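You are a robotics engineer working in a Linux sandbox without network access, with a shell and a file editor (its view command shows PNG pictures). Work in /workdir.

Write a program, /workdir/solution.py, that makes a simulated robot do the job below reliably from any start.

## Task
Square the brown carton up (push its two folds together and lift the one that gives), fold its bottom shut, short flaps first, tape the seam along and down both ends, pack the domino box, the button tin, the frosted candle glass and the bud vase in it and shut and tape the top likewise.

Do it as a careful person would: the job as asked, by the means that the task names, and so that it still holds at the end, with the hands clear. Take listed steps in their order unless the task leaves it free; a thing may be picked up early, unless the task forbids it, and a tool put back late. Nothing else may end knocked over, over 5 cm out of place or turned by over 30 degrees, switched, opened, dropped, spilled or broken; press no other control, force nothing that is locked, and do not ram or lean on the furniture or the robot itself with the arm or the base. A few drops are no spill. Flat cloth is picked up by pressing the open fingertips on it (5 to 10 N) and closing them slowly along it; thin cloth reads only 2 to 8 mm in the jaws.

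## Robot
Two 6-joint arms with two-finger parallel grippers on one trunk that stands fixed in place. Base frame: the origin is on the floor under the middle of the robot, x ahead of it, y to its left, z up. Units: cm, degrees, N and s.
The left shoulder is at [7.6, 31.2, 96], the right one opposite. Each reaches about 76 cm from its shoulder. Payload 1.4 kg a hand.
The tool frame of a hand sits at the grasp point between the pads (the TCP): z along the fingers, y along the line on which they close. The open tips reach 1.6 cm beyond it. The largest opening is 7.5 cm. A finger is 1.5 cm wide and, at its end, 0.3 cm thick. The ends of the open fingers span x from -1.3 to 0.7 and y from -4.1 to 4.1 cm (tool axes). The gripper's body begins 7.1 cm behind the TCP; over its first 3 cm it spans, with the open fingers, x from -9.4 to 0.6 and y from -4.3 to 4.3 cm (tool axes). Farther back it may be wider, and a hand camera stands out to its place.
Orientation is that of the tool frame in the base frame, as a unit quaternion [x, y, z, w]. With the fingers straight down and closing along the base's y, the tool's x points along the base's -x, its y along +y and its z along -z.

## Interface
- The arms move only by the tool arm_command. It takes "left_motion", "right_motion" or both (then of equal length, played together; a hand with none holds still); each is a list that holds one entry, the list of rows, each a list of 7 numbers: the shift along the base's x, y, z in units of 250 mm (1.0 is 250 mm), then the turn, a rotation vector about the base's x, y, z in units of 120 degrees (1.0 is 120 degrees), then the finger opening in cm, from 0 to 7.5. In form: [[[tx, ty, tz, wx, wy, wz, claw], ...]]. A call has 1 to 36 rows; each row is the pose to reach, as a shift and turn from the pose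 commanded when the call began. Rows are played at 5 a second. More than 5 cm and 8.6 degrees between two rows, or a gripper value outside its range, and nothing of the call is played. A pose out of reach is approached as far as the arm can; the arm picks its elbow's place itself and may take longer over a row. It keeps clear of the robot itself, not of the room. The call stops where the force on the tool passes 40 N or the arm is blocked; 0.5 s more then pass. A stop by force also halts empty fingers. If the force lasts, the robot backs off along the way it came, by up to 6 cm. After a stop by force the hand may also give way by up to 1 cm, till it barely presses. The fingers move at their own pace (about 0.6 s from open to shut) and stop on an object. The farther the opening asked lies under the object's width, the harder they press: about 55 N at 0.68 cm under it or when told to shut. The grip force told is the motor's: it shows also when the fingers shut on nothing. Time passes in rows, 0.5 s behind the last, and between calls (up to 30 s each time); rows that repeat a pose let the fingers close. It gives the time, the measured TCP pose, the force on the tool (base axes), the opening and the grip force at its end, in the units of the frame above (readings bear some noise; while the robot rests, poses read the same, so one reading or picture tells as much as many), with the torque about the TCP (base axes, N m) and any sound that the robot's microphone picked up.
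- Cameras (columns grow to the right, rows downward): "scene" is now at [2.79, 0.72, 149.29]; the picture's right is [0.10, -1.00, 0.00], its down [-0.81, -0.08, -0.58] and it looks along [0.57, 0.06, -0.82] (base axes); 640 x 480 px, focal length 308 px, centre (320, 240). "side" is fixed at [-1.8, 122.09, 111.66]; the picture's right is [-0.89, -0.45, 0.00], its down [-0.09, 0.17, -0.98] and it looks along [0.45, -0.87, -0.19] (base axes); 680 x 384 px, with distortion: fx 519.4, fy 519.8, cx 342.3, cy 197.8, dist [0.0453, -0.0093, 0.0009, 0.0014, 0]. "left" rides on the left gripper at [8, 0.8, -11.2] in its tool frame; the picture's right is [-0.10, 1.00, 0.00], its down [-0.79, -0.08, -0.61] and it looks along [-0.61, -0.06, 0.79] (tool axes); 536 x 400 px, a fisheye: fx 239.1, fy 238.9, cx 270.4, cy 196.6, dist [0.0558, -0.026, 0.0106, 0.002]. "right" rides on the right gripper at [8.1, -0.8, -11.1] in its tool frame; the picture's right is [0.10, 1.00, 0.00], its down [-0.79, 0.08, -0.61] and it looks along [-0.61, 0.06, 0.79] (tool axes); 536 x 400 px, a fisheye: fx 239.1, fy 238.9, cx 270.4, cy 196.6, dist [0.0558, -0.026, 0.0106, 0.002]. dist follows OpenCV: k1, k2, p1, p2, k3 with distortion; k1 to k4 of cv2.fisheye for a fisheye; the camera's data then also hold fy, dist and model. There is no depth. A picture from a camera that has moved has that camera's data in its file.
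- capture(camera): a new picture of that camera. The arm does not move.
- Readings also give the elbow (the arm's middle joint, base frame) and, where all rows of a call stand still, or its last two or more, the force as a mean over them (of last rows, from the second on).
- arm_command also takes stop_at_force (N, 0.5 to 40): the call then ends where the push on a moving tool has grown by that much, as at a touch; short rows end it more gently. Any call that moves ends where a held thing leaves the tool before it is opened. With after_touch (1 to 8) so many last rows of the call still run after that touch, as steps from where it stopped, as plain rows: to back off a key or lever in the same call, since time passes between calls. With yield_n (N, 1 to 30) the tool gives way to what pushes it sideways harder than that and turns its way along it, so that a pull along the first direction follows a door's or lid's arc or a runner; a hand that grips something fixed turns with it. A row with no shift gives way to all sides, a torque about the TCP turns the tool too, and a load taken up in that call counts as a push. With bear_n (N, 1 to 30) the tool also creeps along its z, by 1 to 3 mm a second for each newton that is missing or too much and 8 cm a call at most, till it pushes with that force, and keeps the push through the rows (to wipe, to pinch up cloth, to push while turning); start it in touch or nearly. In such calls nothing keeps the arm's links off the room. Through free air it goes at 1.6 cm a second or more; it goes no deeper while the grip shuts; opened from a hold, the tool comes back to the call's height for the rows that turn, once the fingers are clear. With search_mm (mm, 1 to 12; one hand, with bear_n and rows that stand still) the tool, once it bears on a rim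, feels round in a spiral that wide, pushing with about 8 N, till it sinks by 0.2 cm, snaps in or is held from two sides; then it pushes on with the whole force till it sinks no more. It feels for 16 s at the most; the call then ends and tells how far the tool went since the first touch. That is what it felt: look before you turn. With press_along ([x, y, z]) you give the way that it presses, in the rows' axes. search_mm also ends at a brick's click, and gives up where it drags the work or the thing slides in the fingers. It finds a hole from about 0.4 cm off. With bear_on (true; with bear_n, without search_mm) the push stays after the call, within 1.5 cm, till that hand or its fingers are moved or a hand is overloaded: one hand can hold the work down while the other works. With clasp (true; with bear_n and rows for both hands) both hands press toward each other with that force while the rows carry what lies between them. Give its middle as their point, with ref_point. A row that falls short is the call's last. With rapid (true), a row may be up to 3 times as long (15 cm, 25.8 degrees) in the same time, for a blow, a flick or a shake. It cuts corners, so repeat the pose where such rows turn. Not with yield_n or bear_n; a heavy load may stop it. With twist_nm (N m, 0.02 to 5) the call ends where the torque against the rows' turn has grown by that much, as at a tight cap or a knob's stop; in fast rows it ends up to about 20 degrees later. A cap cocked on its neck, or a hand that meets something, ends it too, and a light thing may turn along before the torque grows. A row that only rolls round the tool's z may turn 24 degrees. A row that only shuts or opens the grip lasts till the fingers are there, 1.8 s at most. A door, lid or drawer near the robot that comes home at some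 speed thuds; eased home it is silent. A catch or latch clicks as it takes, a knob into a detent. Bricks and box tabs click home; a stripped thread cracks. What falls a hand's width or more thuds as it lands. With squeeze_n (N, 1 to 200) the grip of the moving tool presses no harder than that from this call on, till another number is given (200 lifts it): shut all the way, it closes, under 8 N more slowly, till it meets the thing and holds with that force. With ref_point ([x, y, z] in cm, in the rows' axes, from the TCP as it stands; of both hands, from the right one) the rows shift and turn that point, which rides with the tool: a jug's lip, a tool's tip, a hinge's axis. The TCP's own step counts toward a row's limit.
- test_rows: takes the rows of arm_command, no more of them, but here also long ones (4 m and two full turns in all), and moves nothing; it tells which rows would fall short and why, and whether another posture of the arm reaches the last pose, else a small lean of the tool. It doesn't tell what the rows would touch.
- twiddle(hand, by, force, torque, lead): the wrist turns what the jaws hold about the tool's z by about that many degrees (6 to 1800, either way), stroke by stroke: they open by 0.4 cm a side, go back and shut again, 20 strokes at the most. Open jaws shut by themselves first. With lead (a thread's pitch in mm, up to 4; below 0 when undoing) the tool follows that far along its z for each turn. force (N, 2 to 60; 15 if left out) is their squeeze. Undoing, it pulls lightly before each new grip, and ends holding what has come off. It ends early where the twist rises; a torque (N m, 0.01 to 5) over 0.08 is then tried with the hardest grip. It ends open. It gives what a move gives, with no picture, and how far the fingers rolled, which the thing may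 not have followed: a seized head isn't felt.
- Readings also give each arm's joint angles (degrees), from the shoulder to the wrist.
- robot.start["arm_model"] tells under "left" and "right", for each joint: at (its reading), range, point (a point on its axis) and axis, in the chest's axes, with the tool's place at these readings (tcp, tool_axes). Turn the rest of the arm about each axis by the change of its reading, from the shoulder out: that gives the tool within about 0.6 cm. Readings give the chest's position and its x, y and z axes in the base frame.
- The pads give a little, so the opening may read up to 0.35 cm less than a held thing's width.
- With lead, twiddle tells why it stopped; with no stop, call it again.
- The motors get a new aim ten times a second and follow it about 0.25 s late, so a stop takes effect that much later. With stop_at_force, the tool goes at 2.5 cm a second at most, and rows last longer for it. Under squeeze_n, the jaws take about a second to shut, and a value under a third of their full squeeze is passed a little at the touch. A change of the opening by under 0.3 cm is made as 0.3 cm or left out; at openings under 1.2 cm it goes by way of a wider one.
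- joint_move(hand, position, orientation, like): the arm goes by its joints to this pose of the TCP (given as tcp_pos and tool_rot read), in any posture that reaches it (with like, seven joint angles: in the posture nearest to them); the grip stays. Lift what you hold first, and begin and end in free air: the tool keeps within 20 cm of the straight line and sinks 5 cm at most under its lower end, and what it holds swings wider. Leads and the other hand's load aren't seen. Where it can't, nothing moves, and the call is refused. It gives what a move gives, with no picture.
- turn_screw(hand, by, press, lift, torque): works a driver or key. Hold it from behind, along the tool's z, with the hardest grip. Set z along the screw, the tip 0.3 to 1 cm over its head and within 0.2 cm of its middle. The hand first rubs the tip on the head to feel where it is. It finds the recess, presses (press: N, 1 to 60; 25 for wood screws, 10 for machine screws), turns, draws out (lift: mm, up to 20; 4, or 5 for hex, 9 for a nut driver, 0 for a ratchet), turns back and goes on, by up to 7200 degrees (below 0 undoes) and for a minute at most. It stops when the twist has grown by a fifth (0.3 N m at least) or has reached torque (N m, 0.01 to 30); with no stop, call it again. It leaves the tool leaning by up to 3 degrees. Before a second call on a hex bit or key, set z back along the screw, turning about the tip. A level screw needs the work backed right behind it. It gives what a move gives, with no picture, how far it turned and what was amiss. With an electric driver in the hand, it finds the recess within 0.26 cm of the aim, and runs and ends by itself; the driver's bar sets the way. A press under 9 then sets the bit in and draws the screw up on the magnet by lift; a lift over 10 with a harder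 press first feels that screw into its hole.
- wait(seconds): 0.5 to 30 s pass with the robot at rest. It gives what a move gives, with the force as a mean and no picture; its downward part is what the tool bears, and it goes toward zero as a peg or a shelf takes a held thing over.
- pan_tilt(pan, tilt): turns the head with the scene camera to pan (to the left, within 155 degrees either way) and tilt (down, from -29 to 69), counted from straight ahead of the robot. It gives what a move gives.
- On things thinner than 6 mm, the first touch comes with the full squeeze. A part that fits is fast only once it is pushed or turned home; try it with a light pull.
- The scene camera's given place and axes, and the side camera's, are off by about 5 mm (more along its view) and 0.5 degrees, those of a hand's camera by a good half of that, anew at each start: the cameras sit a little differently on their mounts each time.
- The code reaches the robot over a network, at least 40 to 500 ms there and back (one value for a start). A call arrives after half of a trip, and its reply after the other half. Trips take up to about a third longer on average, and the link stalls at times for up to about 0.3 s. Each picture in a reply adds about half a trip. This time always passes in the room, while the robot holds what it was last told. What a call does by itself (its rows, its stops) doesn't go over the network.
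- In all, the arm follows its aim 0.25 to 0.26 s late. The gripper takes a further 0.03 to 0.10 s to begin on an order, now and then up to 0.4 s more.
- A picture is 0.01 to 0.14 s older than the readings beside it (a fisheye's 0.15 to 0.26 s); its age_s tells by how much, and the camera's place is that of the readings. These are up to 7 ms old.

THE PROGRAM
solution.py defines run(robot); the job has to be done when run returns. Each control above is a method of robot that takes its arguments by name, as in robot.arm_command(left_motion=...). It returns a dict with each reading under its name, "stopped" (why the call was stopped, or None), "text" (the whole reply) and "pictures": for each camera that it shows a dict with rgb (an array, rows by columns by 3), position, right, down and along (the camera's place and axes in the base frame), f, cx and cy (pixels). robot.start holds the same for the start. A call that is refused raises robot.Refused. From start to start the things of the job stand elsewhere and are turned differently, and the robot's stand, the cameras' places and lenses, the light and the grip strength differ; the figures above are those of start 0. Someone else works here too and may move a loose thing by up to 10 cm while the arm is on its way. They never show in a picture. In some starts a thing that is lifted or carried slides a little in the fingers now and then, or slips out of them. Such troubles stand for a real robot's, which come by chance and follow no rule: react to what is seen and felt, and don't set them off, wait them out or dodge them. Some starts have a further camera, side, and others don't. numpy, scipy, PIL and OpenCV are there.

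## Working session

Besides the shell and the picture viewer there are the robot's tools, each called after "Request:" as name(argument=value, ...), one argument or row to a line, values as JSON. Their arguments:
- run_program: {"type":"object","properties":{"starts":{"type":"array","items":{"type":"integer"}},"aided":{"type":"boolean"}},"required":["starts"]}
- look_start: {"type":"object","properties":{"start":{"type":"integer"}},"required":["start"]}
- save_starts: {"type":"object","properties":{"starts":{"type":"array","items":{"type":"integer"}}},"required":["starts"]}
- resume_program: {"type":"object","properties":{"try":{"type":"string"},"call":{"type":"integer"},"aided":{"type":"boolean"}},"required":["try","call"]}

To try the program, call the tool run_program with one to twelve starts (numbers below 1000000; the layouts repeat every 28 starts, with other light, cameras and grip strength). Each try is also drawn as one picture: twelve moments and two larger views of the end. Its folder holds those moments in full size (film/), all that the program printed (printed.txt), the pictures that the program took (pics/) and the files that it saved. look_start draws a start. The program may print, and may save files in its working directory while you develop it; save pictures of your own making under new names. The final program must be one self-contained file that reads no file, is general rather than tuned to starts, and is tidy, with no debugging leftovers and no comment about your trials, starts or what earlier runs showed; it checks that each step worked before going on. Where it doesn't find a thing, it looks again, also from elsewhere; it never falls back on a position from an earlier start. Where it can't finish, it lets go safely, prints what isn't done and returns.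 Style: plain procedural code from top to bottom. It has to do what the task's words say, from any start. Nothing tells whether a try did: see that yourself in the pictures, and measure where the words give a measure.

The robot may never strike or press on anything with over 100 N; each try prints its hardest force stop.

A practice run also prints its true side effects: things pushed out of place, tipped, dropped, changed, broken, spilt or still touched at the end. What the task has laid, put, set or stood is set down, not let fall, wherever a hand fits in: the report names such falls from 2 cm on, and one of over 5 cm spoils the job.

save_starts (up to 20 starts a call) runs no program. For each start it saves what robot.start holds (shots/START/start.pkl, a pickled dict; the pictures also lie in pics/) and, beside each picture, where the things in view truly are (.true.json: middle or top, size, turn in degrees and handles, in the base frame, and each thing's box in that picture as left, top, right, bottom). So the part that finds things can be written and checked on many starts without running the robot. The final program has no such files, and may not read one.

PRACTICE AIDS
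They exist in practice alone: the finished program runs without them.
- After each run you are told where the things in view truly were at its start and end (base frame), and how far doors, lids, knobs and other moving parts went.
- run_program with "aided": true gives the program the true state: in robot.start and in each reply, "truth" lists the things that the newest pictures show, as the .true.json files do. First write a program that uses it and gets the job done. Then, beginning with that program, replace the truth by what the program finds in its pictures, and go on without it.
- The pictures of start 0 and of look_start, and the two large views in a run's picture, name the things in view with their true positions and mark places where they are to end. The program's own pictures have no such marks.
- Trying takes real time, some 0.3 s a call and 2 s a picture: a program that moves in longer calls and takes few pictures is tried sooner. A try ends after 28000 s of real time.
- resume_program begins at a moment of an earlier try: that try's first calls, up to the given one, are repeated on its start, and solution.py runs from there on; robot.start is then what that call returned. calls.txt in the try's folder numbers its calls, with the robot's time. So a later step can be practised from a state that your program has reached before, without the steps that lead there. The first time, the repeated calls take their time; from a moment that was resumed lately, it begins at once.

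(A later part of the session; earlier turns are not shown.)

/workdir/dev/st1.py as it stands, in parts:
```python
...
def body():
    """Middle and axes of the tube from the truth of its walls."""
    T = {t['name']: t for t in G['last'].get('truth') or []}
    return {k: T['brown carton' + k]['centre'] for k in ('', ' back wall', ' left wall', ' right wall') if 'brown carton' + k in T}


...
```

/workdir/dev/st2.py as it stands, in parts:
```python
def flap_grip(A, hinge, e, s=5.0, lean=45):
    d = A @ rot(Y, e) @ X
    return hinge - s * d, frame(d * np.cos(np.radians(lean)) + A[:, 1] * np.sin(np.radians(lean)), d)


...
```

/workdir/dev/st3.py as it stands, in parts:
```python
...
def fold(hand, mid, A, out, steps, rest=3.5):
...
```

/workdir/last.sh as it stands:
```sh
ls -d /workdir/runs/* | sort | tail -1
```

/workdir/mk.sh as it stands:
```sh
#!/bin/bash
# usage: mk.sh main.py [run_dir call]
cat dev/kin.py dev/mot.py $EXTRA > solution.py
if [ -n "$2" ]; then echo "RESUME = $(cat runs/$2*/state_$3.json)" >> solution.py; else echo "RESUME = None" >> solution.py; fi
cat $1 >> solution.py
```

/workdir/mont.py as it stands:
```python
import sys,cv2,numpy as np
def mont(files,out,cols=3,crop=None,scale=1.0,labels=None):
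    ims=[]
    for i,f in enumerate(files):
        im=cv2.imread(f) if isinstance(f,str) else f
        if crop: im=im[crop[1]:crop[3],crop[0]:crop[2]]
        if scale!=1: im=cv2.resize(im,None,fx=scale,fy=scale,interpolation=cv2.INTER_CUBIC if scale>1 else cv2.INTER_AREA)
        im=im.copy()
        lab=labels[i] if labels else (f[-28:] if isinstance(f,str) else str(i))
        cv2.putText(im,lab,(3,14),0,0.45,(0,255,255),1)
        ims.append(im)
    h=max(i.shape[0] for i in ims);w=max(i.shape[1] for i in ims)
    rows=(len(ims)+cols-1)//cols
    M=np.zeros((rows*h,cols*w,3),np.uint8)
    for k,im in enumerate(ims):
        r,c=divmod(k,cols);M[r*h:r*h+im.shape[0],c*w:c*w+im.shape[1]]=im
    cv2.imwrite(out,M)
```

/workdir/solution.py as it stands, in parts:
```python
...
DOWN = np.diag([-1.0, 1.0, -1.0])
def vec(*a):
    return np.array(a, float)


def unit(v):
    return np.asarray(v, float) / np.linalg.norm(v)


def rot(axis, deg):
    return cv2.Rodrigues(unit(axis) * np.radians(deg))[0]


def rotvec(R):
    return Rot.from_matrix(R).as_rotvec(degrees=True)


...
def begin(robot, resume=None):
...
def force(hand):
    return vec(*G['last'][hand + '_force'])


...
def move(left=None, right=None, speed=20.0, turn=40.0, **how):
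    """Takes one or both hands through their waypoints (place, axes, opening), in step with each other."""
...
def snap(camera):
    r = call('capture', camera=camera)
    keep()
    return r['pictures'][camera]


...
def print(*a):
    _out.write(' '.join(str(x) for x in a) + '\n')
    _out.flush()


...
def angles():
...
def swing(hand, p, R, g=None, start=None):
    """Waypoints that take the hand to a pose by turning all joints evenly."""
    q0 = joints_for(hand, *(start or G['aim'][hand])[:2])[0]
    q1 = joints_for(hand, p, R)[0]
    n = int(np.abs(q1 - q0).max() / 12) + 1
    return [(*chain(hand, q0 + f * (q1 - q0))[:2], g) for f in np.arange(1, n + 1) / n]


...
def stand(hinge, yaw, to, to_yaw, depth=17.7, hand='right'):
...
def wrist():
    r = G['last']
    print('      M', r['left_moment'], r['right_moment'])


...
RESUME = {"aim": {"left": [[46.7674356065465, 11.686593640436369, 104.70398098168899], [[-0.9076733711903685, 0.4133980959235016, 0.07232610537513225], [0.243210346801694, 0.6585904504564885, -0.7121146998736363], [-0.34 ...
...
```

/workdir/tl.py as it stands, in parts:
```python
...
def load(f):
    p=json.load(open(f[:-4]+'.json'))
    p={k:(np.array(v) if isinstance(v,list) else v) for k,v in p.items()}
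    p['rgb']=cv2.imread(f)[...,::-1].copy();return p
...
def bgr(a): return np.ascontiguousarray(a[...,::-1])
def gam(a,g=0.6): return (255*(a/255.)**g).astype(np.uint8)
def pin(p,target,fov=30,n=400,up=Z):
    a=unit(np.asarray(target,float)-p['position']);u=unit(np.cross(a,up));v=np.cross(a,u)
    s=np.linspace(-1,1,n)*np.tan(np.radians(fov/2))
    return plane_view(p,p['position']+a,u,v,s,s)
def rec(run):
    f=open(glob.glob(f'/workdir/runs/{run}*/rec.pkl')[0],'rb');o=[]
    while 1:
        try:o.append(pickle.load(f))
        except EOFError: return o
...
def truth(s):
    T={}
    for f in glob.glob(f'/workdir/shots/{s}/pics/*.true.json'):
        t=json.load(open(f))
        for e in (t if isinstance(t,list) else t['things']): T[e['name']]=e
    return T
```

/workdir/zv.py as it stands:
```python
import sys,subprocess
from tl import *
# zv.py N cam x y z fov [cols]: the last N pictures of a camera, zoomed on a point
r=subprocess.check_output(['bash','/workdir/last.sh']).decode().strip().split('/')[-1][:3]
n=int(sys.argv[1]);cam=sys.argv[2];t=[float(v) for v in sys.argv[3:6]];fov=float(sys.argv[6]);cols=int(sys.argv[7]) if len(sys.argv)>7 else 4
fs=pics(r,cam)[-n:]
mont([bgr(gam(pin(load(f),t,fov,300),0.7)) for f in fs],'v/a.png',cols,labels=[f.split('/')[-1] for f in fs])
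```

```bash
cd /workdir; sed -n '/^RESUME/,$p' runs/053_start30/solution.py | cut -c1-200 | tail -n +2 | head -30; sed -n '/^RESUME/,$p' runs/051_start30/solution.py | cut -c1-200 | tail -n +2 | head -30
cat > dev/main.py <<'EOF'
def run(robot):
    begin(robot, RESUME)
    snap('scene')
    def where():
        b = body()
        mid = (vec(*b['']) + b[' back wall']) / 2
        x = unit(vec(*b[' back wall']) - b[''])
        return mid, rot(Z, np.degrees(np.arctan2(x[1], x[0])))
    steps = ((-2.2, 5, 18, 2, 0), (-1, 5, 18, 6, 2), (0.5, 5, 18, 8, 3), (2, 5, 20, 8, 4), (3.5, 4, 28, 7, 6), (4.8, 2.5, 35, 4, 8), (5.3, 0.3, 35, 1, 9), (5.0, -1.5, 30, 0, 9))
    for hand, out in (('left', Y), ('right', -Y)):
        mid, A = where()
        fold(hand, mid, A, out, steps, rest=2.5)
        snap('scene')
    mid, A = where()
    hinge = lambda mid, A: mid - 7.67 * A[:, 0] + 5.1 * Z
    grip = lambda mid, A, up: flap_grip(A, hinge(mid, A) + up * Z, 90, lean=35)
    move(left=swing('left', vec(30, 25, 100), DOWN, 6), right=swing('right', *grip(mid, A, 7), 6))
    move(right=(*grip(mid, A, 0), 5), speed=8)
    move(right=[(None, None, 0)] * 4, squeeze_n=30); angles()
    to = vec(45, -1, mid[2])
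    move(right=[(*grip(mid + f * (to - mid), rot(Z, 75 * f), 0.3), 0) for f in (0.25, 0.5, 0.75, 1)], speed=8, turn=25); angles()
    move(right=[(None, None, 4)] * 3)
    move(right=(*grip(to, rot(Z, 75), 7), 4), speed=10)
    snap('scene')
    mid, A = where()
    print(mid, rotvec(A))
    fold('right', mid, A, -X, steps[:-1], rest=2.5)
    snap('scene')
EOF
EXTRA="dev/st1.py dev/st2.py dev/st3.py dev/gun0.py dev/st4.py" ./mk.sh dev/main.py 082 198
```

```text
def run(robot):
    begin(robot, RESUME)
    snap('scene')
    mid, A = standing()
    go = lambda **k: (move(**k), angles())
    back = lambda F, gap=11.7, z=3.2: press('left', mid, A, Y, (gap, 0, z), 45, (F, 0), 6)
    flap = lambda h, a, lean, F: on_flap(h, mid, A, SIDE[h] * Y, a, lean, F, 4)
    move(left=[back(0, 15.5, 10), back(0, 14.5)], right=[press('right', mid, A, -Y, (15.5, 0, 15), 45, (0, 0), 4), press('right', mid, A, -Y, (14.5, 0, 10.5), 45, (0, 0), 4)])
    go(left=[back(1), back(4)], right=[flap('right', 0, 45, 2), flap('right', 10, 45, 6)], speed=5)
    go(left=back(4), right=flap('right', 30, 45, 7), speed=5)
    go(left=back(3), right=flap('right', 55, 42, 7), speed=5)
    go(left=[back(1), back(0)], right=[flap('right', 80, 38, 6), flap('right', 95, 36, 5)], speed=5)
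    go(left=[back(0, 14, 10), flap('left', 50, 40, 0), flap('left', 95, 36, 3)], speed=12)
    for a, lean in ((115, 30), (135, 22), (152, 15)):
        go(left=flap('left', a, lean, 5), right=flap('right', a, lean, 5), speed=5)
    snap('scene')
    go(**{h: [flap(h, 110, 30, 0), flap(h, 60, 35, 0), flap(h, 10, 40, 0)] for h in SIDE}, speed=10)
    mid, A = standing()
    steer(mid, A, vec(43, -8, mid[2]), rot(Z, 35))
    snap('scene'); angles()
    mid, A = standing()
    out = {'left': X, 'right': -X}
    both = lambda steps: {h: [on_flap(h, mid, A, out[h], a, lean, F, 4) for a, lean, F in steps] for h in SIDE}
    move(**{h: [press(h, mid, A, [Y, -Y][h == 'right'], (15, 0, 16), 45, (0, 0), 4)] + swing(h, *press(h, mid, A, out[h], (13, 0, 16), 45, (0, 0), 4), start=press(h, mid, A, [Y, -Y][h == 'right'], (15
    move(**{h: press(h, mid, A, out[h], (12, 0, 11), 45, (0, 0), 4) for h in SIDE})
    for seg in (((0, 45, 2), (10, 45, 6)), ((30, 45, 7),), ((55, 45, 7),), ((75, 48, 7), (92, 50, 8))):
        go(**both(seg), speed=5)
    snap('scene')
    go(**both(((60, 48, 0), (10, 45, 0))), speed=8)
    snap('scene'); angles()
def run(robot):
    begin(robot, RESUME)
    snap('scene')
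    b = body()
    A = rot(Z, G['truth']['brown carton']['yaw'] + 90)
    hinge = vec(*b[' back wall']) + A @ vec(-4.4, 11.2, 4.7)
    def go(steps, **how):
        move(left=[poke(hinge + x * A[:, 0], A[:, 1], a, lean, s=5.5, push=F) for a, lean, F, x in steps], **how)
    start = poke(hinge + 5.5 * A[:, 1], A[:, 1], 0, 45)
    move(left=swing('left', start[0] + 5 * Z, start[1], 6) + [start])
    for seg in (((0, 45, 1, 0),), ((20, 45, 2, 0),), ((45, 45, 2, -1),), ((65, 42, 2, -2),), ((90, 38, 3, -2.7),), ((110, 33, 3, -2.7), (130, 28, 4, -2.7)), ((140, 24, 4, -2.7), (160, 15, 4, -2.7))):
        go(seg, speed=5); angles()
    snap('scene')
    go(((130, 28, 0, -2.7), (100, 33, 0, -2.7), (30, 40, 0, -2.7)), speed=6); angles()
    snap('scene')
```

Request:
resume_program(
  try="082_start30",
  call=198,
  aided=true,
)

```text
start 30: the program ran to its end; ended at 409 s after 40 calls; force stops 1, the hardest at 43 N; side effects: none; picture: runs/083_start30/film.png
truly, at the start (base frame, cm): brown carton middle [45.9, 0.6, 74.2], turned -94.0 degrees; domino box middle [76.9, 38.0, 75.7], turned -177.0 degrees; brown carton inside top [41.4, 0.9, 81.8], turned -94.0 degrees; button tin middle [66.2, 24.9, 75.7], turned 152.0 degrees; frosted candle glass middle [71.4, -9.8, 77.2], turned 155.0 degrees; bud vase middle [73.3, -26.9, 77.6], turned -66.0 degrees; brown carton back bottom flap middle [35.9, -13.7, 75.1], turned to 0.0 degrees (shut 90.0, open 0.0); brown carton front bottom flap middle [37.0, 1.2, 74.2], turned to 0.0 degrees (shut 90.0, open 0.0); brown carton left bottom flap middle [37.6, 4.7, 74.8], turned to 0.0 degrees (shut 90.0, open 0.0); short shaker middle [42.5, 40.0, 76.7], turned -101.0 degrees; brown carton back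 wall middle [44.7, -14.4, 75.1], turned to 178.0 degrees (shut 90.0, open 0.0); brown carton left wall middle [46.1, 4.1, 74.8], turned to 2.0 degrees (shut 90.0, open 0.0); tall shaker middle [46.5, 26.0, 78.7], turned -81.0 degrees; brown carton back top flap middle [53.6, -15.0, 75.1], turned to 0.0 degrees (shut 90.0, open 0.0); brown carton front top flap middle [54.7, -0.1, 74.2], turned to 0.0 degrees (shut 90.0, open 0.0); brown carton left top flap middle [54.6, 3.4, 74.8], turned to 0.0 degrees (shut 90.0, open 0.0)
truly, at the end (base frame, cm): brown carton middle [46.0, -8.6, 79.2], turned 147.0 degrees; domino box middle [76.9, 38.0, 75.7], turned -177.0 degrees; button tin middle [66.2, 24.9, 75.7], turned 152.0 degrees; frosted candle glass middle [71.4, -9.8, 77.2], turned 155.0 degrees; bud vase middle [73.3, -26.9, 77.6], turned -66.0 degrees; brown carton back top flap middle [54.2, 4.3, 88.1], turned to 1.4 degrees (shut 90.0, open 0.0); brown carton front top flap middle [46.0, -8.5, 88.1], turned to 1.4 degrees (shut 90.0, open 0.0); brown carton left top flap middle [56.7, -6.3, 85.8], turned to 60.6 degrees (shut 90.0, open 0.0); brown carton right top flap middle [43.5, 2.1, 85.8], turned to 60.4 degrees (shut 90.0, open 0.0); brown carton back wall middle [54.2, 4.4, 79.2], turned to 90.1 degrees (shut 90.0, open 0.0); brown carton right wall middle [40.7, 3.9, 79.2], turned to 89.9 degrees (shut 90.0, open 0.0); brown carton left wall middle [59.5, -8.1, 79.2], turned to 89.9 degrees (shut 90.0, open 0.0); brown carton back bottom flap middle [52.2, 1.1, 74.2], turned to 90.2 degrees (shut 90.0, open 0.0); brown carton front bottom flap middle [48.0, -5.4, 74.2], turned to 90.1 degrees (shut 90.0, open 0.0); brown carton left bottom flap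 middle [56.3, -6.1, 74.6], turned to 89.9 degrees (shut 90.0, open 0.0); tall shaker middle [46.5, 26.0, 78.7], turned -81.0 degrees
truly, parts that move: brown carton back bottom flap turns from 90 (shut) to 0 (open) degrees: 0 at the start, 0 to 90.3 on the way, 90.2 at the end; brown carton front bottom flap turns from 90 (shut) to 0 (open) degrees: 0 at the start, 0 to 90.2 on the way, 90.1 at the end; brown carton left bottom flap turns from 90 (shut) to 0 (open) degrees: 0 at the start, 0 to 89.9 on the way, 89.9 at the end; brown carton back wall turns from 90 (shut) to 0 (open) degrees: 178 at the start, 90.1 to 178 on the way, 90.1 at the end; brown carton left wall turns from 90 (shut) to 0 (open) degrees: 2 at the start, 2 to 89.9 on the way, 89.9 at the end; brown carton back top flap turns from 90 (shut) to 0 (open) degrees: 0 at the start, 0 to 5.4 on the way, 1.4 at the end; brown carton front top flap turns from 90 (shut) to 0 (open) degrees: 0 at the start, -1.1 to 5.5 on the way, 1.4 at the end; brown carton left top flap turns from 90 (shut) to 0 (open) degrees: 0 at the start, -5.4 to 113.8 on the way, 60.6 at the end
```

```bash
cd /workdir; ./lg 200 170 | grep -v '^#' | sed -e 's/wall [0-9.]* bot FBLR [-0-9 ]*//' | paste -sd' ' | sed -e 's/ to /\n to /g' | cut -c1-200; ./py zv.py 4 scene 45 0 84 50
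```

```text
 to -2.2 5 at -1.3 5.7 back 0.4 [0.8 -0.5 -1.9]  top 1 0 2 2 C [37.4, -5.1, 79.2] 91.0 90 I 
 to -1 5 at 0.3 5.5 back 0.3 [0.7 -3.8 -3.1]  top 1 0 2 13 C [37.5, -5.1, 79.2] 91.0 90 I 
 to 0.5 5 at 2.3 5.2 back 0.2 [0.3 -5 -2.5]  top 1 0 2 31 C [37.5, -5.0, 79.2] 91.0 90 I 
 to 2 5 at 3.1 4.8 back 0.2 [0.1 -6.1 -2.6]  top 1 0 2 39 C [37.5, -5.0, 79.2] 91.0 90 I 
 to 3.5 4 at 4.8 2.6 back 0.2 [-0.9 -4 -0.3]  top 1 0 2 66 C [37.4, -5.0, 79.2] 91.0 90 I 
 to 4.8 2.5 at 5.2 0.5 back 0.3 [-1.4 -1 -0.9]  top 1 0 2 92 C [37.4, -5.0, 79.2] 91.0 90 I 
 to 5.3 0.3 at 5.0 -0.6 back 0.3 [-0.1 -0.9 -6.8]  top 1 0 2 104 C [37.4, -5.0, 79.2] 91.0 90 I 
 to 5.0 -1.5 at 4.0 -3.7 back 0.3 [0.3 1.1 -3.5]  top 1 0 1 113 C [37.1, -1.0, 79.2] 91.0 90 I  top 1 0 1 60 C [37.6, 0.6, 79.2] 90.0 90 I 
 to -2.2 5 at -1.3 5.5 back 0.4 [0.9 0.1 -1.8]  top 1 0 1 60 C [37.6, 0.5, 79.2] 90.0 90 I 
 to -1 5 at 0.4 5.4 back 0.3 [0.6 3.5 -2.9]  top 1 0 13 60 C [37.6, 0.4, 79.2] 90.0 90 I 
 to 0.5 5 at 2.0 5.4 back 0.2 [0.3 5.2 -3.6]  top 1 0 26 60 C [37.7, 0.3, 79.2] 90.0 90 I 
 to 2 5 at 3.0 4.9 back 0.2 [0 6.1 -3.2]  top 1 0 35 60 C [37.7, 0.3, 79.2] 90.0 90 I 
 to 3.5 4 at 4.5 3.3 back 0.2 [-0.7 5.2 -2.6]  top 1 0 58 60 C [37.7, 0.3, 79.2] 90.0 90 I 
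 to 4.8 2.5 at 5.2 0.9 back 0.3 [-1.4 1.4 -1.7]  top 1 0 90 60 C [37.7, 0.3, 79.2] 90.0 90 I 
 to 5.3 0.3 at 5.1 -0.2 back 0.3 [-0.4 1.1 -7.7]  top 1 0 101 60 C [37.7, 0.3, 79.2] 90.0 90 I 
 to 5.0 -1.5 at 4.2 -3.5 back 0.3 [0.1 -1.3 -3.3]  top 1 0 114 60 C [37.6, -3.5, 79.2] 90.0 90 I  top 1 0 61 60 C [38.3, -5.4, 79.2] 91.0 90 I  top 0 0 61 60 C [38.4, -5.4, 79.2] 92.0 90 I OUT OF REAC
 to -2.2 5 at -2.6 5.7 back 1.8 [2.2 1.6 -3]  top 5 5 60 60 C [42.3, -10.4, 79.2] 139.0 90 I 
 to -1 5 at -2.4 5.7 back 1.6 [6.1 5.5 -6]  top 5 5 60 60 C [42.4, -10.3, 79.2] 139.0 90 I 
 to 0.5 5 at -1.9 5.7 back 1.5 [7.9 8.6 -7.9]  top 5 5 60 60 C [43.3, -10.4, 79.2] 142.0 90 I 
 to 2 5 at -1.8 5.7 back 1.6 [9.1 9.9 -10.4]  top 5 5 60 60 C [43.5, -10.4, 79.2] 143.0 90 I 
 to 3.5 4 at -1.6 5.6 back 1.6 [12.1 12.5 -20.4]  top 6 5 61 60 C [43.5, -10.4, 79.2] 143.0 90 I 
 to 4.8 2.5 at -1.4 4.9 back 1.8 [15.5 14.3 -32.1]  top 6 5 61 60 C [43.6, -10.3, 79.2] 143.0 90 I 
 to 5.3 0.3 at -0.2 5.6 back 3.0 [0 0 0]  top 5 5 61 60 C [45.1, -9.6, 79.2] 147.0 90 I  top 1 1 61 60 C [46.0, -8.6, 79.2] 147.0 90 I
```

View /workdir/v/a.png

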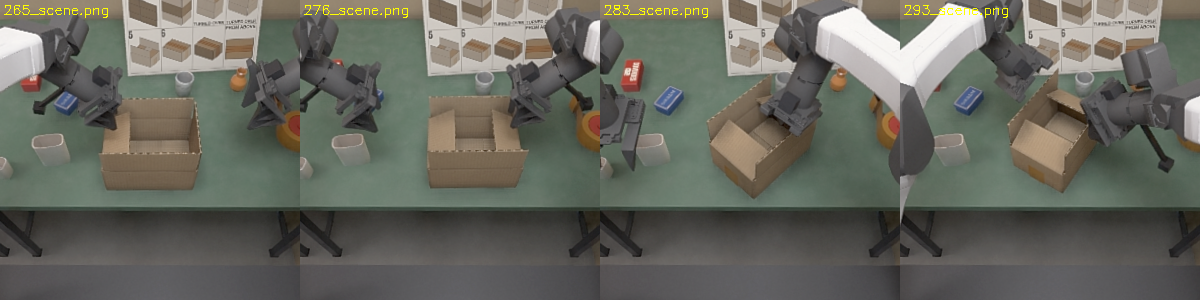

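```bash
cd /workdir
mkdir -p src; cat > src/10_kin.py <<'EOF'
"""Makes up a flat carton, tapes its bottom, packs four things in it, and shuts and tapes its top.

Lengths are in cm, angles in degrees, forces in N. A pose is (place, axes) or (place, axes, opening).
"""
import itertools

import cv2
import numpy as np
from scipy import ndimage, optimize
from scipy.spatial.transform import Rotation

X, Y, Z = np.eye(3)
TABLE = 74.0
SIDE = {'left': 1.0, 'right': -1.0}
OTHER = {'left': 'right', 'right': 'left'}
DOWN = np.diag([-1.0, 1.0, -1.0])


class Trouble(Exception):
    """A step did not work."""


# ---------------------------------------------------------------- geometry

def vec(*numbers):
    return np.array(numbers, float)


def unit(v):
    return np.asarray(v, float) / np.linalg.norm(v)


def sin(angle):
    return np.sin(np.radians(angle))


def cos(angle):
    return np.cos(np.radians(angle))


def bearing(v):
    return np.degrees(np.arctan2(v[1], v[0]))


def wrap(angle, period=360):
    return (angle + period / 2) % period - period / 2


def turned(v):
    return cv2.Rodrigues(np.radians(v))[0]


def rot(axis, angle):
    return turned(unit(axis) * angle)


def rotvec(R):
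    return Rotation.from_matrix(R).as_rotvec(degrees=True)


def frame(z, x):
    """Tool axes with the fingers along z and the camera side as near to x as may be."""
    z = unit(z)
    x = unit(x - z * np.dot(x, z))
    return np.column_stack([x, np.cross(z, x), z])


def leaning(toward, lean):
    """Tool axes with the fingers down, but pointing toward this side by lean; the camera is on the other side."""
    return frame(toward * sin(lean) - Z * cos(lean), -toward)


# ---------------------------------------------------------------- the arms

LOW = vec(-148, -88, 2, -88, 2, -118)
HIGH = vec(173, 118, 175, 88, 178, 118)
STIFFNESS = vec(80, 80, 80, 10, 10, 10)


def joints_for(hand, p, R):
    """The six joint angles of a pose, and the degrees left to the nearest joint's end (below 0: out of reach)."""
    s = SIDE[hand]
    w = p - 16.63 * R[:, 2] - 4.4 * R[:, 0] - vec(6, 30 * s, 96)
    pan = bearing(w)
    A = rot(Z, -pan) @ R
    pitch = bearing((A[2, 2], A[0, 2])) % 360
    lean = np.degrees(np.arcsin(np.clip(A[1, 2], -1, 1)))
    out, up = np.hypot(w[0], w[1]) - 2 - 7.4 * sin(pitch), w[2] - 7.4 * cos(pitch)
    stretch = (out ** 2 + up ** 2 - 26.4 ** 2 - 25.224 ** 2) / (2 * 26.4 * 25.224)
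    bend = np.degrees(np.arccos(np.clip(stretch, -1, 1)))
    shoulder = bearing((up, out)) - bearing((26.4 + 25.224 * cos(bend), 25.224 * sin(bend)))
    elbow = bend + 13.76
    roll = bearing(((rot(Y, pitch) @ rot(X, -lean)).T @ A)[:, 0])
    q = vec(-s * pan, shoulder, elbow, pitch - shoulder - elbow, 90 + s * lean, -s * roll)
    return q, min((q - LOW).min(), (HIGH - q).min(), bend - 10 if stretch < 1 else -10 - 100 * (stretch - 1))


def chain(hand, q):
    """The tool's place and axes at these joint angles, with a point on each joint's axis and that axis."""
    s = SIDE[hand]
    p, R = vec(6, 30 * s, 96), np.eye(3)
    links = (((0, 0, 0), -s * Z, 0), ((2, 0, 0), Y, 0), ((0, 0, 26.4), Y, 90), ((24.5, 0, 6), Y, 90),
             ((0, 0, -7.4), s * X, 90), ((0, 0, 0), s * Z, 0))
    points, axes = [], []
    for (shift, axis, zero), angle in zip(links, q):
        p = p + R @ shift
        points.append(p)
        axes.append(R @ axis)
        R = R @ turned(axis * (angle - zero))
    return p + R @ vec(-4.4, 0, -16.63), R @ DOWN, np.array(points), np.array(axes)


def room(hand, p, R):
    return joints_for(hand, p, R)[1]


def reachable(hand, p, R, margin=3.0):
    """The tool's axes, turned as little as is needed for the arm to reach p."""
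    for _ in range(30):
        if room(hand, p, R) >= margin:
            break
        R = max((rot(axis, d) @ R for axis in (X, Y, Z) for d in (-1.5, 1.5)), key=lambda Q: room(hand, p, Q))
    return R


def loaded(hand, p, R, push, at=(0, 0, 1.3), twist=(0, 0, 0)):
    """The pose to ask for so that the soft arm rests at p, R while a point of the tool pushes with this force."""
    q = joints_for(hand, p, R)[0]
    _, _, points, axes = chain(hand, q)
    torque = np.cross(axes, (p + R @ at - points) / 100) @ push + axes @ twist
    return chain(hand, q + np.degrees(torque / STIFFNESS))[:2]


def tips_at(hand, tip, R, opening, push=(0, 0, 0)):
    """The pose that puts the point between the fingertips at tip, pushing with this force."""
    R = reachable(hand, tip - 1.5 * R[:, 2], R, 5)
    return (*loaded(hand, tip - 1.5 * R[:, 2], R, push), opening)


def hand_balls(hand, p, R, opening):
    """Balls (x, y, z, radius) that fill the fingers, the hand, its camera and the wrist."""
    balls = []
    for z, back, half in ((1.3, -0.7, 0.2), (0.2, -1.8, 0.35), (-1.2, -3.0, 0.55), (-2.8, -4.4, 0.75),
                          (-4.4, -6.0, 0.95), (-6.0, -8.3, 1.15)):
        for x in np.linspace(0.6 - half, back, int(2 - back / 1.3)):
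            balls += [(x, s * (opening / 2 + half), z, half) for s in (1, -1)]
    balls += [(x, y, -8.0, 0.95) for x in np.linspace(-8.6, -0.2, 6) for y in np.linspace(-3.5, 3.5, 5)]
    balls += [(-4.4, 0, z, 3.0) for z in (-11, -13, -15, -17.5)] + [(-8.2, 0, -9.6, 1.5)]
    balls += [(x, 0.6 * SIDE[hand], -11.8, 0.6) for x in (0, 1.5, 3, 4.5, 6)] + [(8.4, 0.8 * SIDE[hand], -11.8, 1.9)]
    balls = np.array(balls)
    balls[:, :3] = p + balls[:, :3] @ R.T
    return balls


def arm_balls(hand, p, R):
    """Balls that fill the wrist motor and the two long links."""
    _, _, points, axes = chain(hand, joints_for(hand, p, R)[0])
    balls = [(*(points[4] + SIDE[hand] * d * axes[4]), 4.0) for d in (0.0, 4.0, 8.0)]
    for a, b in ((3, 2), (2, 1)):
        balls += [(*(points[a] + f * (points[b] - points[a])), 4.5) for f in np.linspace(0, 1, 7)]
    return np.array(balls)


def gap_to_block(balls, middle, axes, half):
    """The least distance from the balls to a block (below 0 inside it)."""
    d = np.abs((balls[:, :3] - middle) @ axes) - half
    return (np.linalg.norm(np.maximum(d, 0), axis=1) + np.minimum(d.max(1), 0) - balls[:, 3]).min()


def gap_to_trunk(balls):
    return (np.maximum(balls[:, 0] - 16.5, balls[:, 2] - 91.5) - balls[:, 3]).min()
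EOF
cat > src/20_motion.py <<'EOF'


# ---------------------------------------------------------------- moving

LINK = {}       # the robot and its last reply
AIM = {}        # for each hand: the pose that is wanted
SENT = {}       # the pose that was commanded for it
HEADING = {}    # the way that each joint last went, from -1 to 1
LAG = {}        # how far each joint stays behind its command by friction, going up and going down


def begin(robot):
    LINK.update(robot=robot, reply=robot.start)
    for hand in SIDE:
        AIM[hand] = (*pose(hand), float(np.clip(opening(hand), 0, 7.5)))
        SENT[hand] = pose(hand)
        HEADING[hand] = np.zeros(6)
        LAG[hand] = np.array([[0.2, 0.9, 0.8, 1.3, 0.8, 0.9]] * 2)


def call(name, **arguments):
    reply = getattr(LINK['robot'], name)(**arguments)
    if 'left_tcp_pos' in reply:
        LINK['reply'] = reply
    return reply


def pose(hand):
    reply = LINK['reply']
    return vec(*reply[hand + '_tcp_pos']), Rotation.from_quat(reply[hand + '_tool_rot']).as_matrix()


def tips(hand):
    p, R = pose(hand)
    return p + 1.5 * R[:, 2]


def opening(hand):
    return LINK['reply'][hand + '_gripper_width']


def between(a, b, f):
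    return a[0] + f * (b[0] - a[0]), turned(f * rotvec(b[1] @ a[1].T)) @ a[1]


def rows_apart(a, b, shift, turn):
    return max(np.linalg.norm(b[0] - a[0]) / shift, np.linalg.norm(rotvec(b[1] @ a[1].T)) / turn)


def lead(hand, before, after):
    """The command that takes the hand to a pose: each joint is sent ahead by what friction keeps it back."""
    q = joints_for(hand, *after[:2])[0]
    way = HEADING[hand] = np.clip(HEADING[hand] + (q - joints_for(hand, *before[:2])[0]) / 0.3, -1, 1)
    q = q + way * np.where(way > 0, *LAG[hand])
    return (*chain(hand, np.clip(q, LOW + 0.5, HIGH - 0.5))[:2], after[2])


def move(left=None, right=None, speed=20.0, turn=38.0, **how):
    """Takes one or both hands through their poses, in step with each other. Returns the robot's words."""
    ways = {hand: way if isinstance(way, list) else [way] for hand, way in (('left', left), ('right', right)) if way}
    track = {hand: [] for hand in ways}
    for k in range(max(map(len, ways.values()))):
        start = dict(AIM)
        goal = {hand: way[min(k, len(way) - 1)] for hand, way in ways.items()}
        count = int(max(rows_apart(start[hand], goal[hand], speed / 5, turn / 5) for hand in ways) + 0.999) or 1
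        for f in np.arange(1, count + 1) / count:
            step = {}
            for hand in ways:
                p, R = between(start[hand], goal[hand], f)
                before, AIM[hand] = AIM[hand], (p, reachable(hand, p, R), goal[hand][2])
                step[hand] = (track[hand][-1] if track[hand] else SENT[hand], lead(hand, before, AIM[hand]))
            parts = int(max(rows_apart(*pair, 4.9, 8.5) for pair in step.values())) + 1
            for hand, (a, b) in step.items():
                track[hand] += [(*between(a, b, part / parts), b[2]) for part in range(1, parts + 1)]
    words = ''
    for first in range(0, len(next(iter(track.values()))), 36):
        rows = {hand + '_motion': [[[*((p - SENT[hand][0]) / 25).tolist(), *(rotvec(R @ SENT[hand][1].T) / 120).tolist(),
                                     float(g)] for p, R, g in track[hand][first:first + 36]]] for hand in ways}
        reply = call('arm_command', **rows, **how)
        words += reply['text']
        short = [hand for hand in ways if reply['stopped'] or hand + ' hand out of reach' in reply['text']]
        for hand in ways:
            SENT[hand] = pose(hand) if hand in short else track[hand][first:first + 36][-1][:2]
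        if short:
            for hand in ways:
                AIM[hand], HEADING[hand] = (*SENT[hand], AIM[hand][2]), np.zeros(6)
            raise Trouble('an arm was stopped on its way')
    return words


def settle(*hands):
    """Learns from where the free hands came to rest how much their joints lag, and makes up for it."""
    for _ in range(2):
        off = [hand for hand in hands if np.linalg.norm(AIM[hand][0] - pose(hand)[0]) > 0.25]
        for hand in hands:
            missing = joints_for(hand, *AIM[hand][:2])[0] - joints_for(hand, *pose(hand))[0]
            for row, way in enumerate((1, -1)):
                went = HEADING[hand] * way > 0.9
                LAG[hand][row, went] = np.clip(LAG[hand][row] + way * missing, 0, 4)[went]
            back = (np.abs(missing) > 0.3) & (HEADING[hand] * np.sign(missing) <= 0.9)
            HEADING[hand][back] = np.sign(missing)[back]
        if not off:
            break
        move(**{hand: AIM[hand] for hand in off})


def swing(hand, goal, start=None):
    """Poses that take the hand to the goal by turning all joints evenly."""
    q0, q1 = (joints_for(hand, *end[:2])[0] for end in (start or AIM[hand], goal))
    count = int(np.abs(q1 - q0).max() / 12) + 1
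    return [(*chain(hand, q0 + f * (q1 - q0))[:2], goal[2]) for f in np.arange(1, count + 1) / count]


def grip(hand, width, force=30):
    """Opens or shuts the fingers where they are, and tells how wide they stand."""
    move(**{hand: [(*AIM[hand][:2], width)] * 2}, squeeze_n=force)
    return opening(hand)


def shifted(hand, by, width=None):
    p, R, g = AIM[hand]
    return p + by, R, g if width is None else width


def felt(hand, at=(0, 0, 1.3)):
    """The force with which a point of the tool pushes, from how far the joints stand off their aim."""
    p, R = pose(hand)
    q = joints_for(hand, p, R)[0]
    _, _, points, axes = chain(hand, q)
    torque = STIFFNESS * np.radians(joints_for(hand, *AIM[hand][:2])[0] - q)
    trust = vec(1, 1, 1, 4, 6, 6)
    return np.linalg.lstsq(np.cross(axes, (p + R @ at - points) / 100) * trust[:, None], torque * trust, rcond=None)[0]
EOF
cat > dev/hooks.py <<'EOF'


# ================================================================ development hooks (not in the final program)
import json, pickle, traceback
np.set_printoptions(suppress=True, linewidth=250, precision=1)
DEV = {'n': 0, 'truth': {}, 'fresh': {}}
_log = open('log.txt', 'w')
_print = print


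def print(*a):
    _log.write(' '.join(('%.1f' % x) if isinstance(x, (float, np.floating)) else str(x) for x in a) + '\n')
    _log.flush()


def _note(r):
    if r.get('truth') is not None:
        DEV['fresh'] = {t['name']: t for t in r['truth']}
        DEV['truth'].update(DEV['fresh'])


_STATE = ('AIM', 'SENT', 'HEADING', 'LAG', 'WORLD')
_call = call


def _keep():
    with open('rec.pkl', 'ab') as f:
        pickle.dump({'n': DEV['n'], 'aim': AIM, 'r': {k: v for k, v in LINK['reply'].items() if k != 'pictures'}, 'truth': DEV['truth'], 'fresh': list(DEV['fresh']),
                     'state': {k: globals()[k] for k in _STATE if k in globals()}}, f)


def call(name, **kw):
    r = _call(name, **kw)
    DEV['n'] += 1
    _note(r)
    if name == 'arm_command':
        s = '#%d t=%.0f' % (DEV['n'], r['time'])
        for h in SIDE:
            if h + '_motion' in kw:
                p, R = pose(h)
                s += ' | %s %s e%s r%s F%s g%.2f' % (h[0].upper(), p, p - AIM[h][0], rotvec(R @ AIM[h][1].T).round(0), felt(h).round(0), opening(h))
        extra = [l[:150] for l in r['text'].split('\n') if not l.startswith(('left_', 'right_', 'time', 'chest', 'head', 'left joints', 'right joints', 'stop'))]
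        print(s, (r['stopped'] or '')[:90], extra or '')
    else:
        print('#%d %s %s' % (DEV['n'], name, kw.get('camera', '')))
        _keep()
    return r


_move = move


def move(*a, **kw):
    try:
        return _move(*a, **kw)
    finally:
        _keep()


def mark(tag):
    print('MARK', tag, DEV['n'], 't=%.0f' % LINK['reply']['time'])
    _keep()


def angles(tag=''):
    T = DEV['fresh']
    f = lambda n: '%.0f' % T['brown carton ' + n]['now'] if 'brown carton ' + n in T else '-'
    w = [('%.1f' % (T[n]['now'] if 'back' not in n else 180 - T[n]['now'])) for n in T if 'wall' in n][:1]
    b = true_box()
    print('   ', tag, 'wall', *w, 'bot', *[f(s + ' bottom flap') for s in ('front', 'back', 'left', 'right')], 'top', *[f(s + ' top flap') for s in ('front', 'back', 'left', 'right')],
          *([b[0], b[1]] if b else []))


def true_box(near=0):
    T = DEV['truth']
    if 'brown carton back wall' not in T or 'brown carton' not in T:
        return None
    a, b = vec(*T['brown carton']['centre']), vec(*T['brown carton back wall']['centre'])
    return (a + b) / 2, near + wrap(bearing(b - a) - near, 180)


def tell(*names):
    for n, t in sorted(DEV['truth'].items()):
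        if any(k in n for k in names):
            print('   ', n, *[('%s=%s' % (k[0], t[k])) for k in ('centre', 'yaw', 'tilt', 'now') if k in t])


def snap(camera):
    return call('capture', camera=camera)['pictures'][camera]


def dev_begin(robot):
    begin(robot)
    _note(robot.start)
    if RESUME:
        import base64
        e = pickle.loads(base64.b64decode(RESUME))
        DEV['n'] = e['n']
        DEV['truth'] = {**e['truth'], **DEV['truth']}
        if 'state' in e:
            for k, v in e['state'].items():
                if k in globals():
                    globals()[k].update(v)
        else:
            for h in SIDE:
                AIM[h] = tuple(e['aim'][h]); SENT[h] = AIM[h][:2]
EOF
cat > build.py <<'EOF'
"""build.py main.py [run call]: solution.py = src + hooks + dev overrides + main; build.py final: src alone."""
import sys, glob, pickle, base64, os
src = ''.join(open(f).read() for f in sorted(glob.glob('/workdir/src/*.py')))
if sys.argv[1] != 'final':
    res = None
    if len(sys.argv) > 2:
        d = [x for x in glob.glob('/workdir/runs/%s*' % sys.argv[2])][0]
        f = open(d + '/rec.pkl', 'rb'); hit = None
        while True:
            try: e = pickle.load(f)
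            except EOFError: break
            if e['n'] == int(sys.argv[3]): hit = e
        assert hit, 'no such call'
        res = base64.b64encode(pickle.dumps({k: hit[k] for k in ('n', 'aim', 'truth', 'state') if k in hit})).decode()
    src += open('/workdir/dev/hooks.py').read() + '\nRESUME = %r\n' % res + ''.join(open(f).read() for f in os.environ.get('EXTRA', '').split()) + open(sys.argv[1]).read()
open('/workdir/solution.py', 'w').write(src)
compile(src, 'solution.py', 'exec')
EOF
cat > /tmp/a.py <<'EOF'
from tl import *
T=truth(3)
for n in ('domino box','button tin','frosted candle glass','bud vase','red tape gun','tall shaker','short shaker'): print(T[n])
ims=[]
for s,n in ((3,'bud vase'),(3,'frosted candle glass'),(1,'button tin'),(3,'domino box'),(3,'tall shaker')):
    T=truth(s)
    for c in ('scene','side'):
        ims.append(bgr(gam(pin(load(f'shots/{s}/pics/000_{c}.png'),T[n]['centre'],10,200),0.8)))
mont(ims,'v/a.png',5)
EOF
./py /tmp/a.py | cut -c1-330
```

```text
{'name': 'domino box', 'centre': [55.8, 20.7, 75.7], 'size': [11.0, 5.0, 3.4], 'yaw': -171.0, 'tilt': 0, 'foot_top_z': [74.0, 77.4], 'box': [251, 195, 294, 253]}
{'name': 'button tin', 'centre': [54.7, 30.5, 75.7], 'size': [8.5, 5.2, 3.4], 'yaw': 125.0, 'tilt': 0, 'foot_top_z': [74.0, 77.4], 'box': [300, 190, 339, 238]}
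{'name': 'frosted candle glass', 'centre': [54.8, -4.5, 77.2], 'size': [5.4, 5.3, 6.4], 'yaw': -79.0, 'tilt': 0, 'foot_top_z': [74.0, 80.4], 'box': [133, 222, 164, 256]}
{'name': 'bud vase', 'centre': [51.6, -26.7, 77.6], 'size': [4.8, 4.7, 7.2], 'yaw': -38.0, 'tilt': 0, 'foot_top_z': [74.0, 81.2], 'box': [58, 221, 87, 257]}
{'name': 'red tape gun', 'centre': [39.9, -40.8, 76.9], 'size': [30.7, 12.5, 5.8], 'yaw': 6.0, 'tilt': 0, 'foot_top_z': [74.0, 79.8], 'handles': [[30.7, -43.5, 76.9]], 'box': [-14, 140, 53, 260]}
{'name': 'tall shaker', 'centre': [31.5, 26.0, 78.7], 'size': [7.6, 3.9, 9.5], 'yaw': -81.0, 'tilt': 0, 'foot_top_z': [74.0, 83.5], 'box': [256, 71, 329, 127]}
{'name': 'short shaker', 'centre': [27.5, 40.0, 76.7], 'size': [6.0, 3.9, 5.5], 'yaw': -101.0, 'tilt': 0, 'foot_top_z': [74.0, 79.5], 'box': [356, 34, 421, 77]}
```

View /workdir/v/a.png

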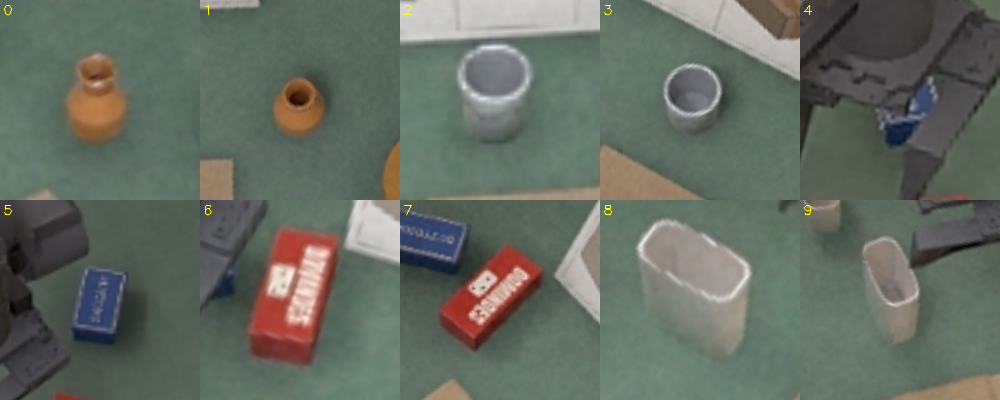

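```bash
cd /workdir; cat > src/50_things.py <<'EOF'


# ---------------------------------------------------------------- the things to pack

# size; the hand that packs it; its grip (height, way beyond the middle, lean, width); its place (across, along)
THINGS = {
    'domino box': dict(size=(11.0, 5.0, 3.4), hand='left', height=2.6, beyond=4.0, lean=35, width=5.0, place=(3.5, -0.9)),
    'button tin': dict(size=(8.5, 5.2, 3.4), hand='left', height=2.6, beyond=2.7, lean=35, width=5.2, place=(-3.4, -2.2)),
    'frosted candle glass': dict(size=(5.4, 5.4, 6.4), hand='right', height=4.6, beyond=0.0, lean=38, width=5.4, place=(-3.2, 6.6)),
    'bud vase': dict(size=(4.8, 4.8, 7.2), hand='right', height=6.3, beyond=-0.3, lean=40, width=2.7, place=(3.4, 8.4)),
}
WORLD = {}      # what has been found: for each thing its middle on the table and its turn
CARRY = 98.0


def is_round(name):
    return THINGS[name]['size'][0] == THINGS[name]['size'][1]


def grasp_pose(name, place, hold):
    """The hand's pose for a hold (way round, skew, lean, way beyond the middle) of a thing at a place."""
    (middle, turn), (way, skew, lean, beyond) = place, hold
    along = rot(Z, turn + way) @ X
    return vec(*middle[:2], TABLE + THINGS[name]['height']) + beyond * along, leaning(rot(Z, skew) @ along, lean)


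def hover(hand, p, R, width):
    """A pose at carrying height over p, drawn in toward the shoulder as far as the arm's reach asks."""
    p = vec(*p[:2], CARRY)
    inward = unit(vec(6, 30 * SIDE[hand], CARRY) - p)
    for _ in range(20):
        if joints_for(hand, p, R)[0][2] > 40:
            break
        p = p + inward
    return p, reachable(hand, p, R), width


def take(hand, name, hold):
    p, R = grasp_pose(name, WORLD[name], hold)
    over = THINGS[name]['size'][2] - THINGS[name]['height'] + 3.5
    move(**{hand: swing(hand, hover(hand, p, R, 7.5)) + [(p + (over + 2) * Z, R, 7.5), (p + over * Z, R, 7.5)]})
    settle(hand)
    snap(hand)
    move(**{hand: (p, R, 7.5)}, speed=6)
    snap(hand)
    width = grip(hand, 0, 30)
    print('width', width); tell(name)
    move(**{hand: [(p + 4 * Z, R, 0)]}, speed=8)
    move(**{hand: [(p + 9 * Z, reachable(hand, p + 9 * Z, R), 0), hover(hand, p, R, 0)]}, speed=15)
    return width


def set_down(hand, name, place, hold):
    p, R = grasp_pose(name, place, hold)
    move(**{hand: swing(hand, hover(hand, p, R, 0)) + [(p + 3 * Z, R, 0)]}, speed=15)
    move(**{hand: (p - 0.4 * Z, R, 0)}, speed=4)
    grip(hand, 7.5)
    move(**{hand: [(p + 9 * Z, R, 7.5), hover(hand, p, R, 7.5)]}, speed=15)
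    WORLD[name] = place
    snap('scene'); tell(name)


def put_in(name, mid, A, width):
    thing = THINGS[name]
    hand, (across, along) = thing['hand'], thing['place']
    ahead = -SIDE[hand] * A[:, 1]
    slant = rot(A[:, 1], -np.sign(across) * 12)
    R = slant @ leaning(ahead, thing['lean'])
    p = vec(*mid[:2], TABLE + 0.75 + thing['height'] + 0.4) + A @ vec(across - np.sign(across) * 0.3, along, 0) + thing['beyond'] * ahead
    entry = p + ahead * (6.2 - (p - mid) @ ahead) - 0.5 * across * A[:, 0]
    top = vec(*entry[:2], TABLE + 19.5 + thing['height'])
    move(**{hand: swing(hand, (top + 2 * Z, R, 0)) + [(top, R, 0)]}, speed=15)
    settle(hand)
    snap(hand); snap('scene'); angles(); tell(name)
    move(**{hand: [(vec(*entry[:2], TABLE + 13 + thing['height']), R, 0), (entry + 6 * Z - 0.0 * A[:, 0], R, 0), (p + 4 * Z, R, 0)]}, speed=8)
    snap(hand); angles(); tell(name)
    move(**{hand: (p - 0.5 * Z, R, 0)}, speed=4)
    angles(); tell(name)
    grip(hand, width + 0.9)
    snap(hand); angles(); tell(name)
    move(**{hand: [(p + 3.5 * slant[:, 2], R, width + 0.9), (entry + 7 * Z, R, width + 0.9), (top, R, width + 0.9)]}, speed=8)
    snap('scene'); angles(); tell(name)
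EOF
cat > dev/main.py <<'EOF'
def look():
    snap('scene')
    for n in THINGS:
        t = DEV['truth'][n]
        WORLD[n] = (vec(*t['centre']), t['yaw'])
def box():
    mid, yaw = true_box()
    return mid, rot(Z, yaw)
def run(robot):
    dev_begin(robot)
    move(right=swing('right', (vec(28, -45, 100), DOWN, 7.5)))
    look()
    hold = (180, 0, 50, -3.5)
    take('left', 'domino box', hold)
    set_down('left', 'domino box', (vec(58, 42), 195), hold)
    look(); mark('staged')
    for name, way in (('domino box', 180), ('button tin', 180)):
        t = THINGS[name]
        w = take('left', name, (way, 0, t['lean'], t['beyond']))
        put_in(name, *box(), w)
        mark(name)
EOF
python build.py dev/main.py 082 198
```

```text
(no output)
```

Request:
resume_program(
  try="082_start30",
  call=198,
  aided=true,
)

```text
start 30: the program ran to its end; ended at 427 s after 59 calls; force stops 0; side effects: none; picture: runs/084_start30/film.png
truly, at the start (base frame, cm): brown carton middle [45.9, 0.6, 74.2], turned -94.0 degrees; domino box middle [76.9, 38.0, 75.7], turned -177.0 degrees; brown carton inside top [41.4, 0.9, 81.8], turned -94.0 degrees; button tin middle [66.2, 24.9, 75.7], turned 152.0 degrees; frosted candle glass middle [71.4, -9.8, 77.2], turned 155.0 degrees; bud vase middle [73.3, -26.9, 77.6], turned -66.0 degrees; brown carton back bottom flap middle [35.9, -13.7, 75.1], turned to 0.0 degrees (shut 90.0, open 0.0); brown carton front bottom flap middle [37.0, 1.2, 74.2], turned to 0.0 degrees (shut 90.0, open 0.0); brown carton left bottom flap middle [37.6, 4.7, 74.8], turned to 0.0 degrees (shut 90.0, open 0.0); short shaker middle [42.5, 40.0, 76.7], turned -101.0 degrees; brown carton back wall middle [44.7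, -14.4, 75.1], turned to 178.0 degrees (shut 90.0, open 0.0); brown carton left wall middle [46.1, 4.1, 74.8], turned to 2.0 degrees (shut 90.0, open 0.0); tall shaker middle [46.5, 26.0, 78.7], turned -81.0 degrees; brown carton back top flap middle [53.6, -15.0, 75.1], turned to 0.0 degrees (shut 90.0, open 0.0); brown carton front top flap middle [54.7, -0.1, 74.2], turned to 0.0 degrees (shut 90.0, open 0.0); brown carton left top flap middle [54.6, 3.4, 74.8], turned to 0.0 degrees (shut 90.0, open 0.0)
truly, at the end (base frame, cm): brown carton middle [37.9, -5.3, 79.2], turned 92.0 degrees; domino box middle [49.7, -6.6, 76.4], turned 90.0 degrees; brown carton inside top [45.6, -5.1, 74.8], turned 92.0 degrees; button tin middle [42.9, -8.1, 76.4], turned 89.0 degrees; frosted candle glass middle [71.4, -9.8, 77.2], turned 155.0 degrees; bud vase middle [73.3, -26.9, 77.6], turned -66.0 degrees; brown carton left top flap middle [46.0, -16.3, 87.7], turned to -1.2 degrees (shut 90.0, open 0.0); brown carton front top flap middle [38.0, -5.3, 88.1], turned to 0.9 degrees (shut 90.0, open 0.0); brown carton back top flap middle [53.3, -4.8, 88.1], turned to 0.5 degrees (shut 90.0, open 0.0); brown carton left wall middle [46.0, -16.2, 79.2], turned to 89.6 degrees (shut 90.0, open 0.0); brown carton right top flap middle [45.2, 6.0, 87.7], turned to 1.3 degrees (shut 90.0, open 0.0); brown carton back wall middle [53.3, -4.8, 79.2], turned to 90.4 degrees (shut 90.0, open 0.0); brown carton left bottom flap middle [45.8, -12.4, 74.6], turned to 89.9 degrees (shut 90.0, open 0.0); brown carton front bottom flap middle [41.8, -5.2, 74.2], turned to 90.2 degrees (shut 90.0, open 0.0); brown carton back bottom flap middle [49.5, -4.9, 74.2], turned to 90.2 degrees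 (shut 90.0, open 0.0); brown carton right wall middle [45.3, 6.1, 79.2], turned to 89.6 degrees (shut 90.0, open 0.0)
truly, parts that move: brown carton back bottom flap turns from 90 (shut) to 0 (open) degrees: 0 at the start, 0 to 90.3 on the way, 90.2 at the end; brown carton front bottom flap turns from 90 (shut) to 0 (open) degrees: 0 at the start, 0 to 90.2 on the way, 90.2 at the end; brown carton left bottom flap turns from 90 (shut) to 0 (open) degrees: 0 at the start, 0 to 89.9 on the way, 89.9 at the end; brown carton back wall turns from 90 (shut) to 0 (open) degrees: 178 at the start, 90.4 to 178 on the way, 90.4 at the end; brown carton left wall turns from 90 (shut) to 0 (open) degrees: 2 at the start, 2 to 89.6 on the way, 89.6 at the end; brown carton back top flap turns from 90 (shut) to 0 (open) degrees: 0 at the start, 0 to 0.5 on the way, 0.5 at the end; brown carton front top flap turns from 90 (shut) to 0 (open) degrees: 0 at the start, 0 to 0.9 on the way, 0.9 at the end; brown carton left top flap turns from 90 (shut) to 0 (open) degrees: 0 at the start, -1.2 to 0 on the way, -1.2 at the end
```

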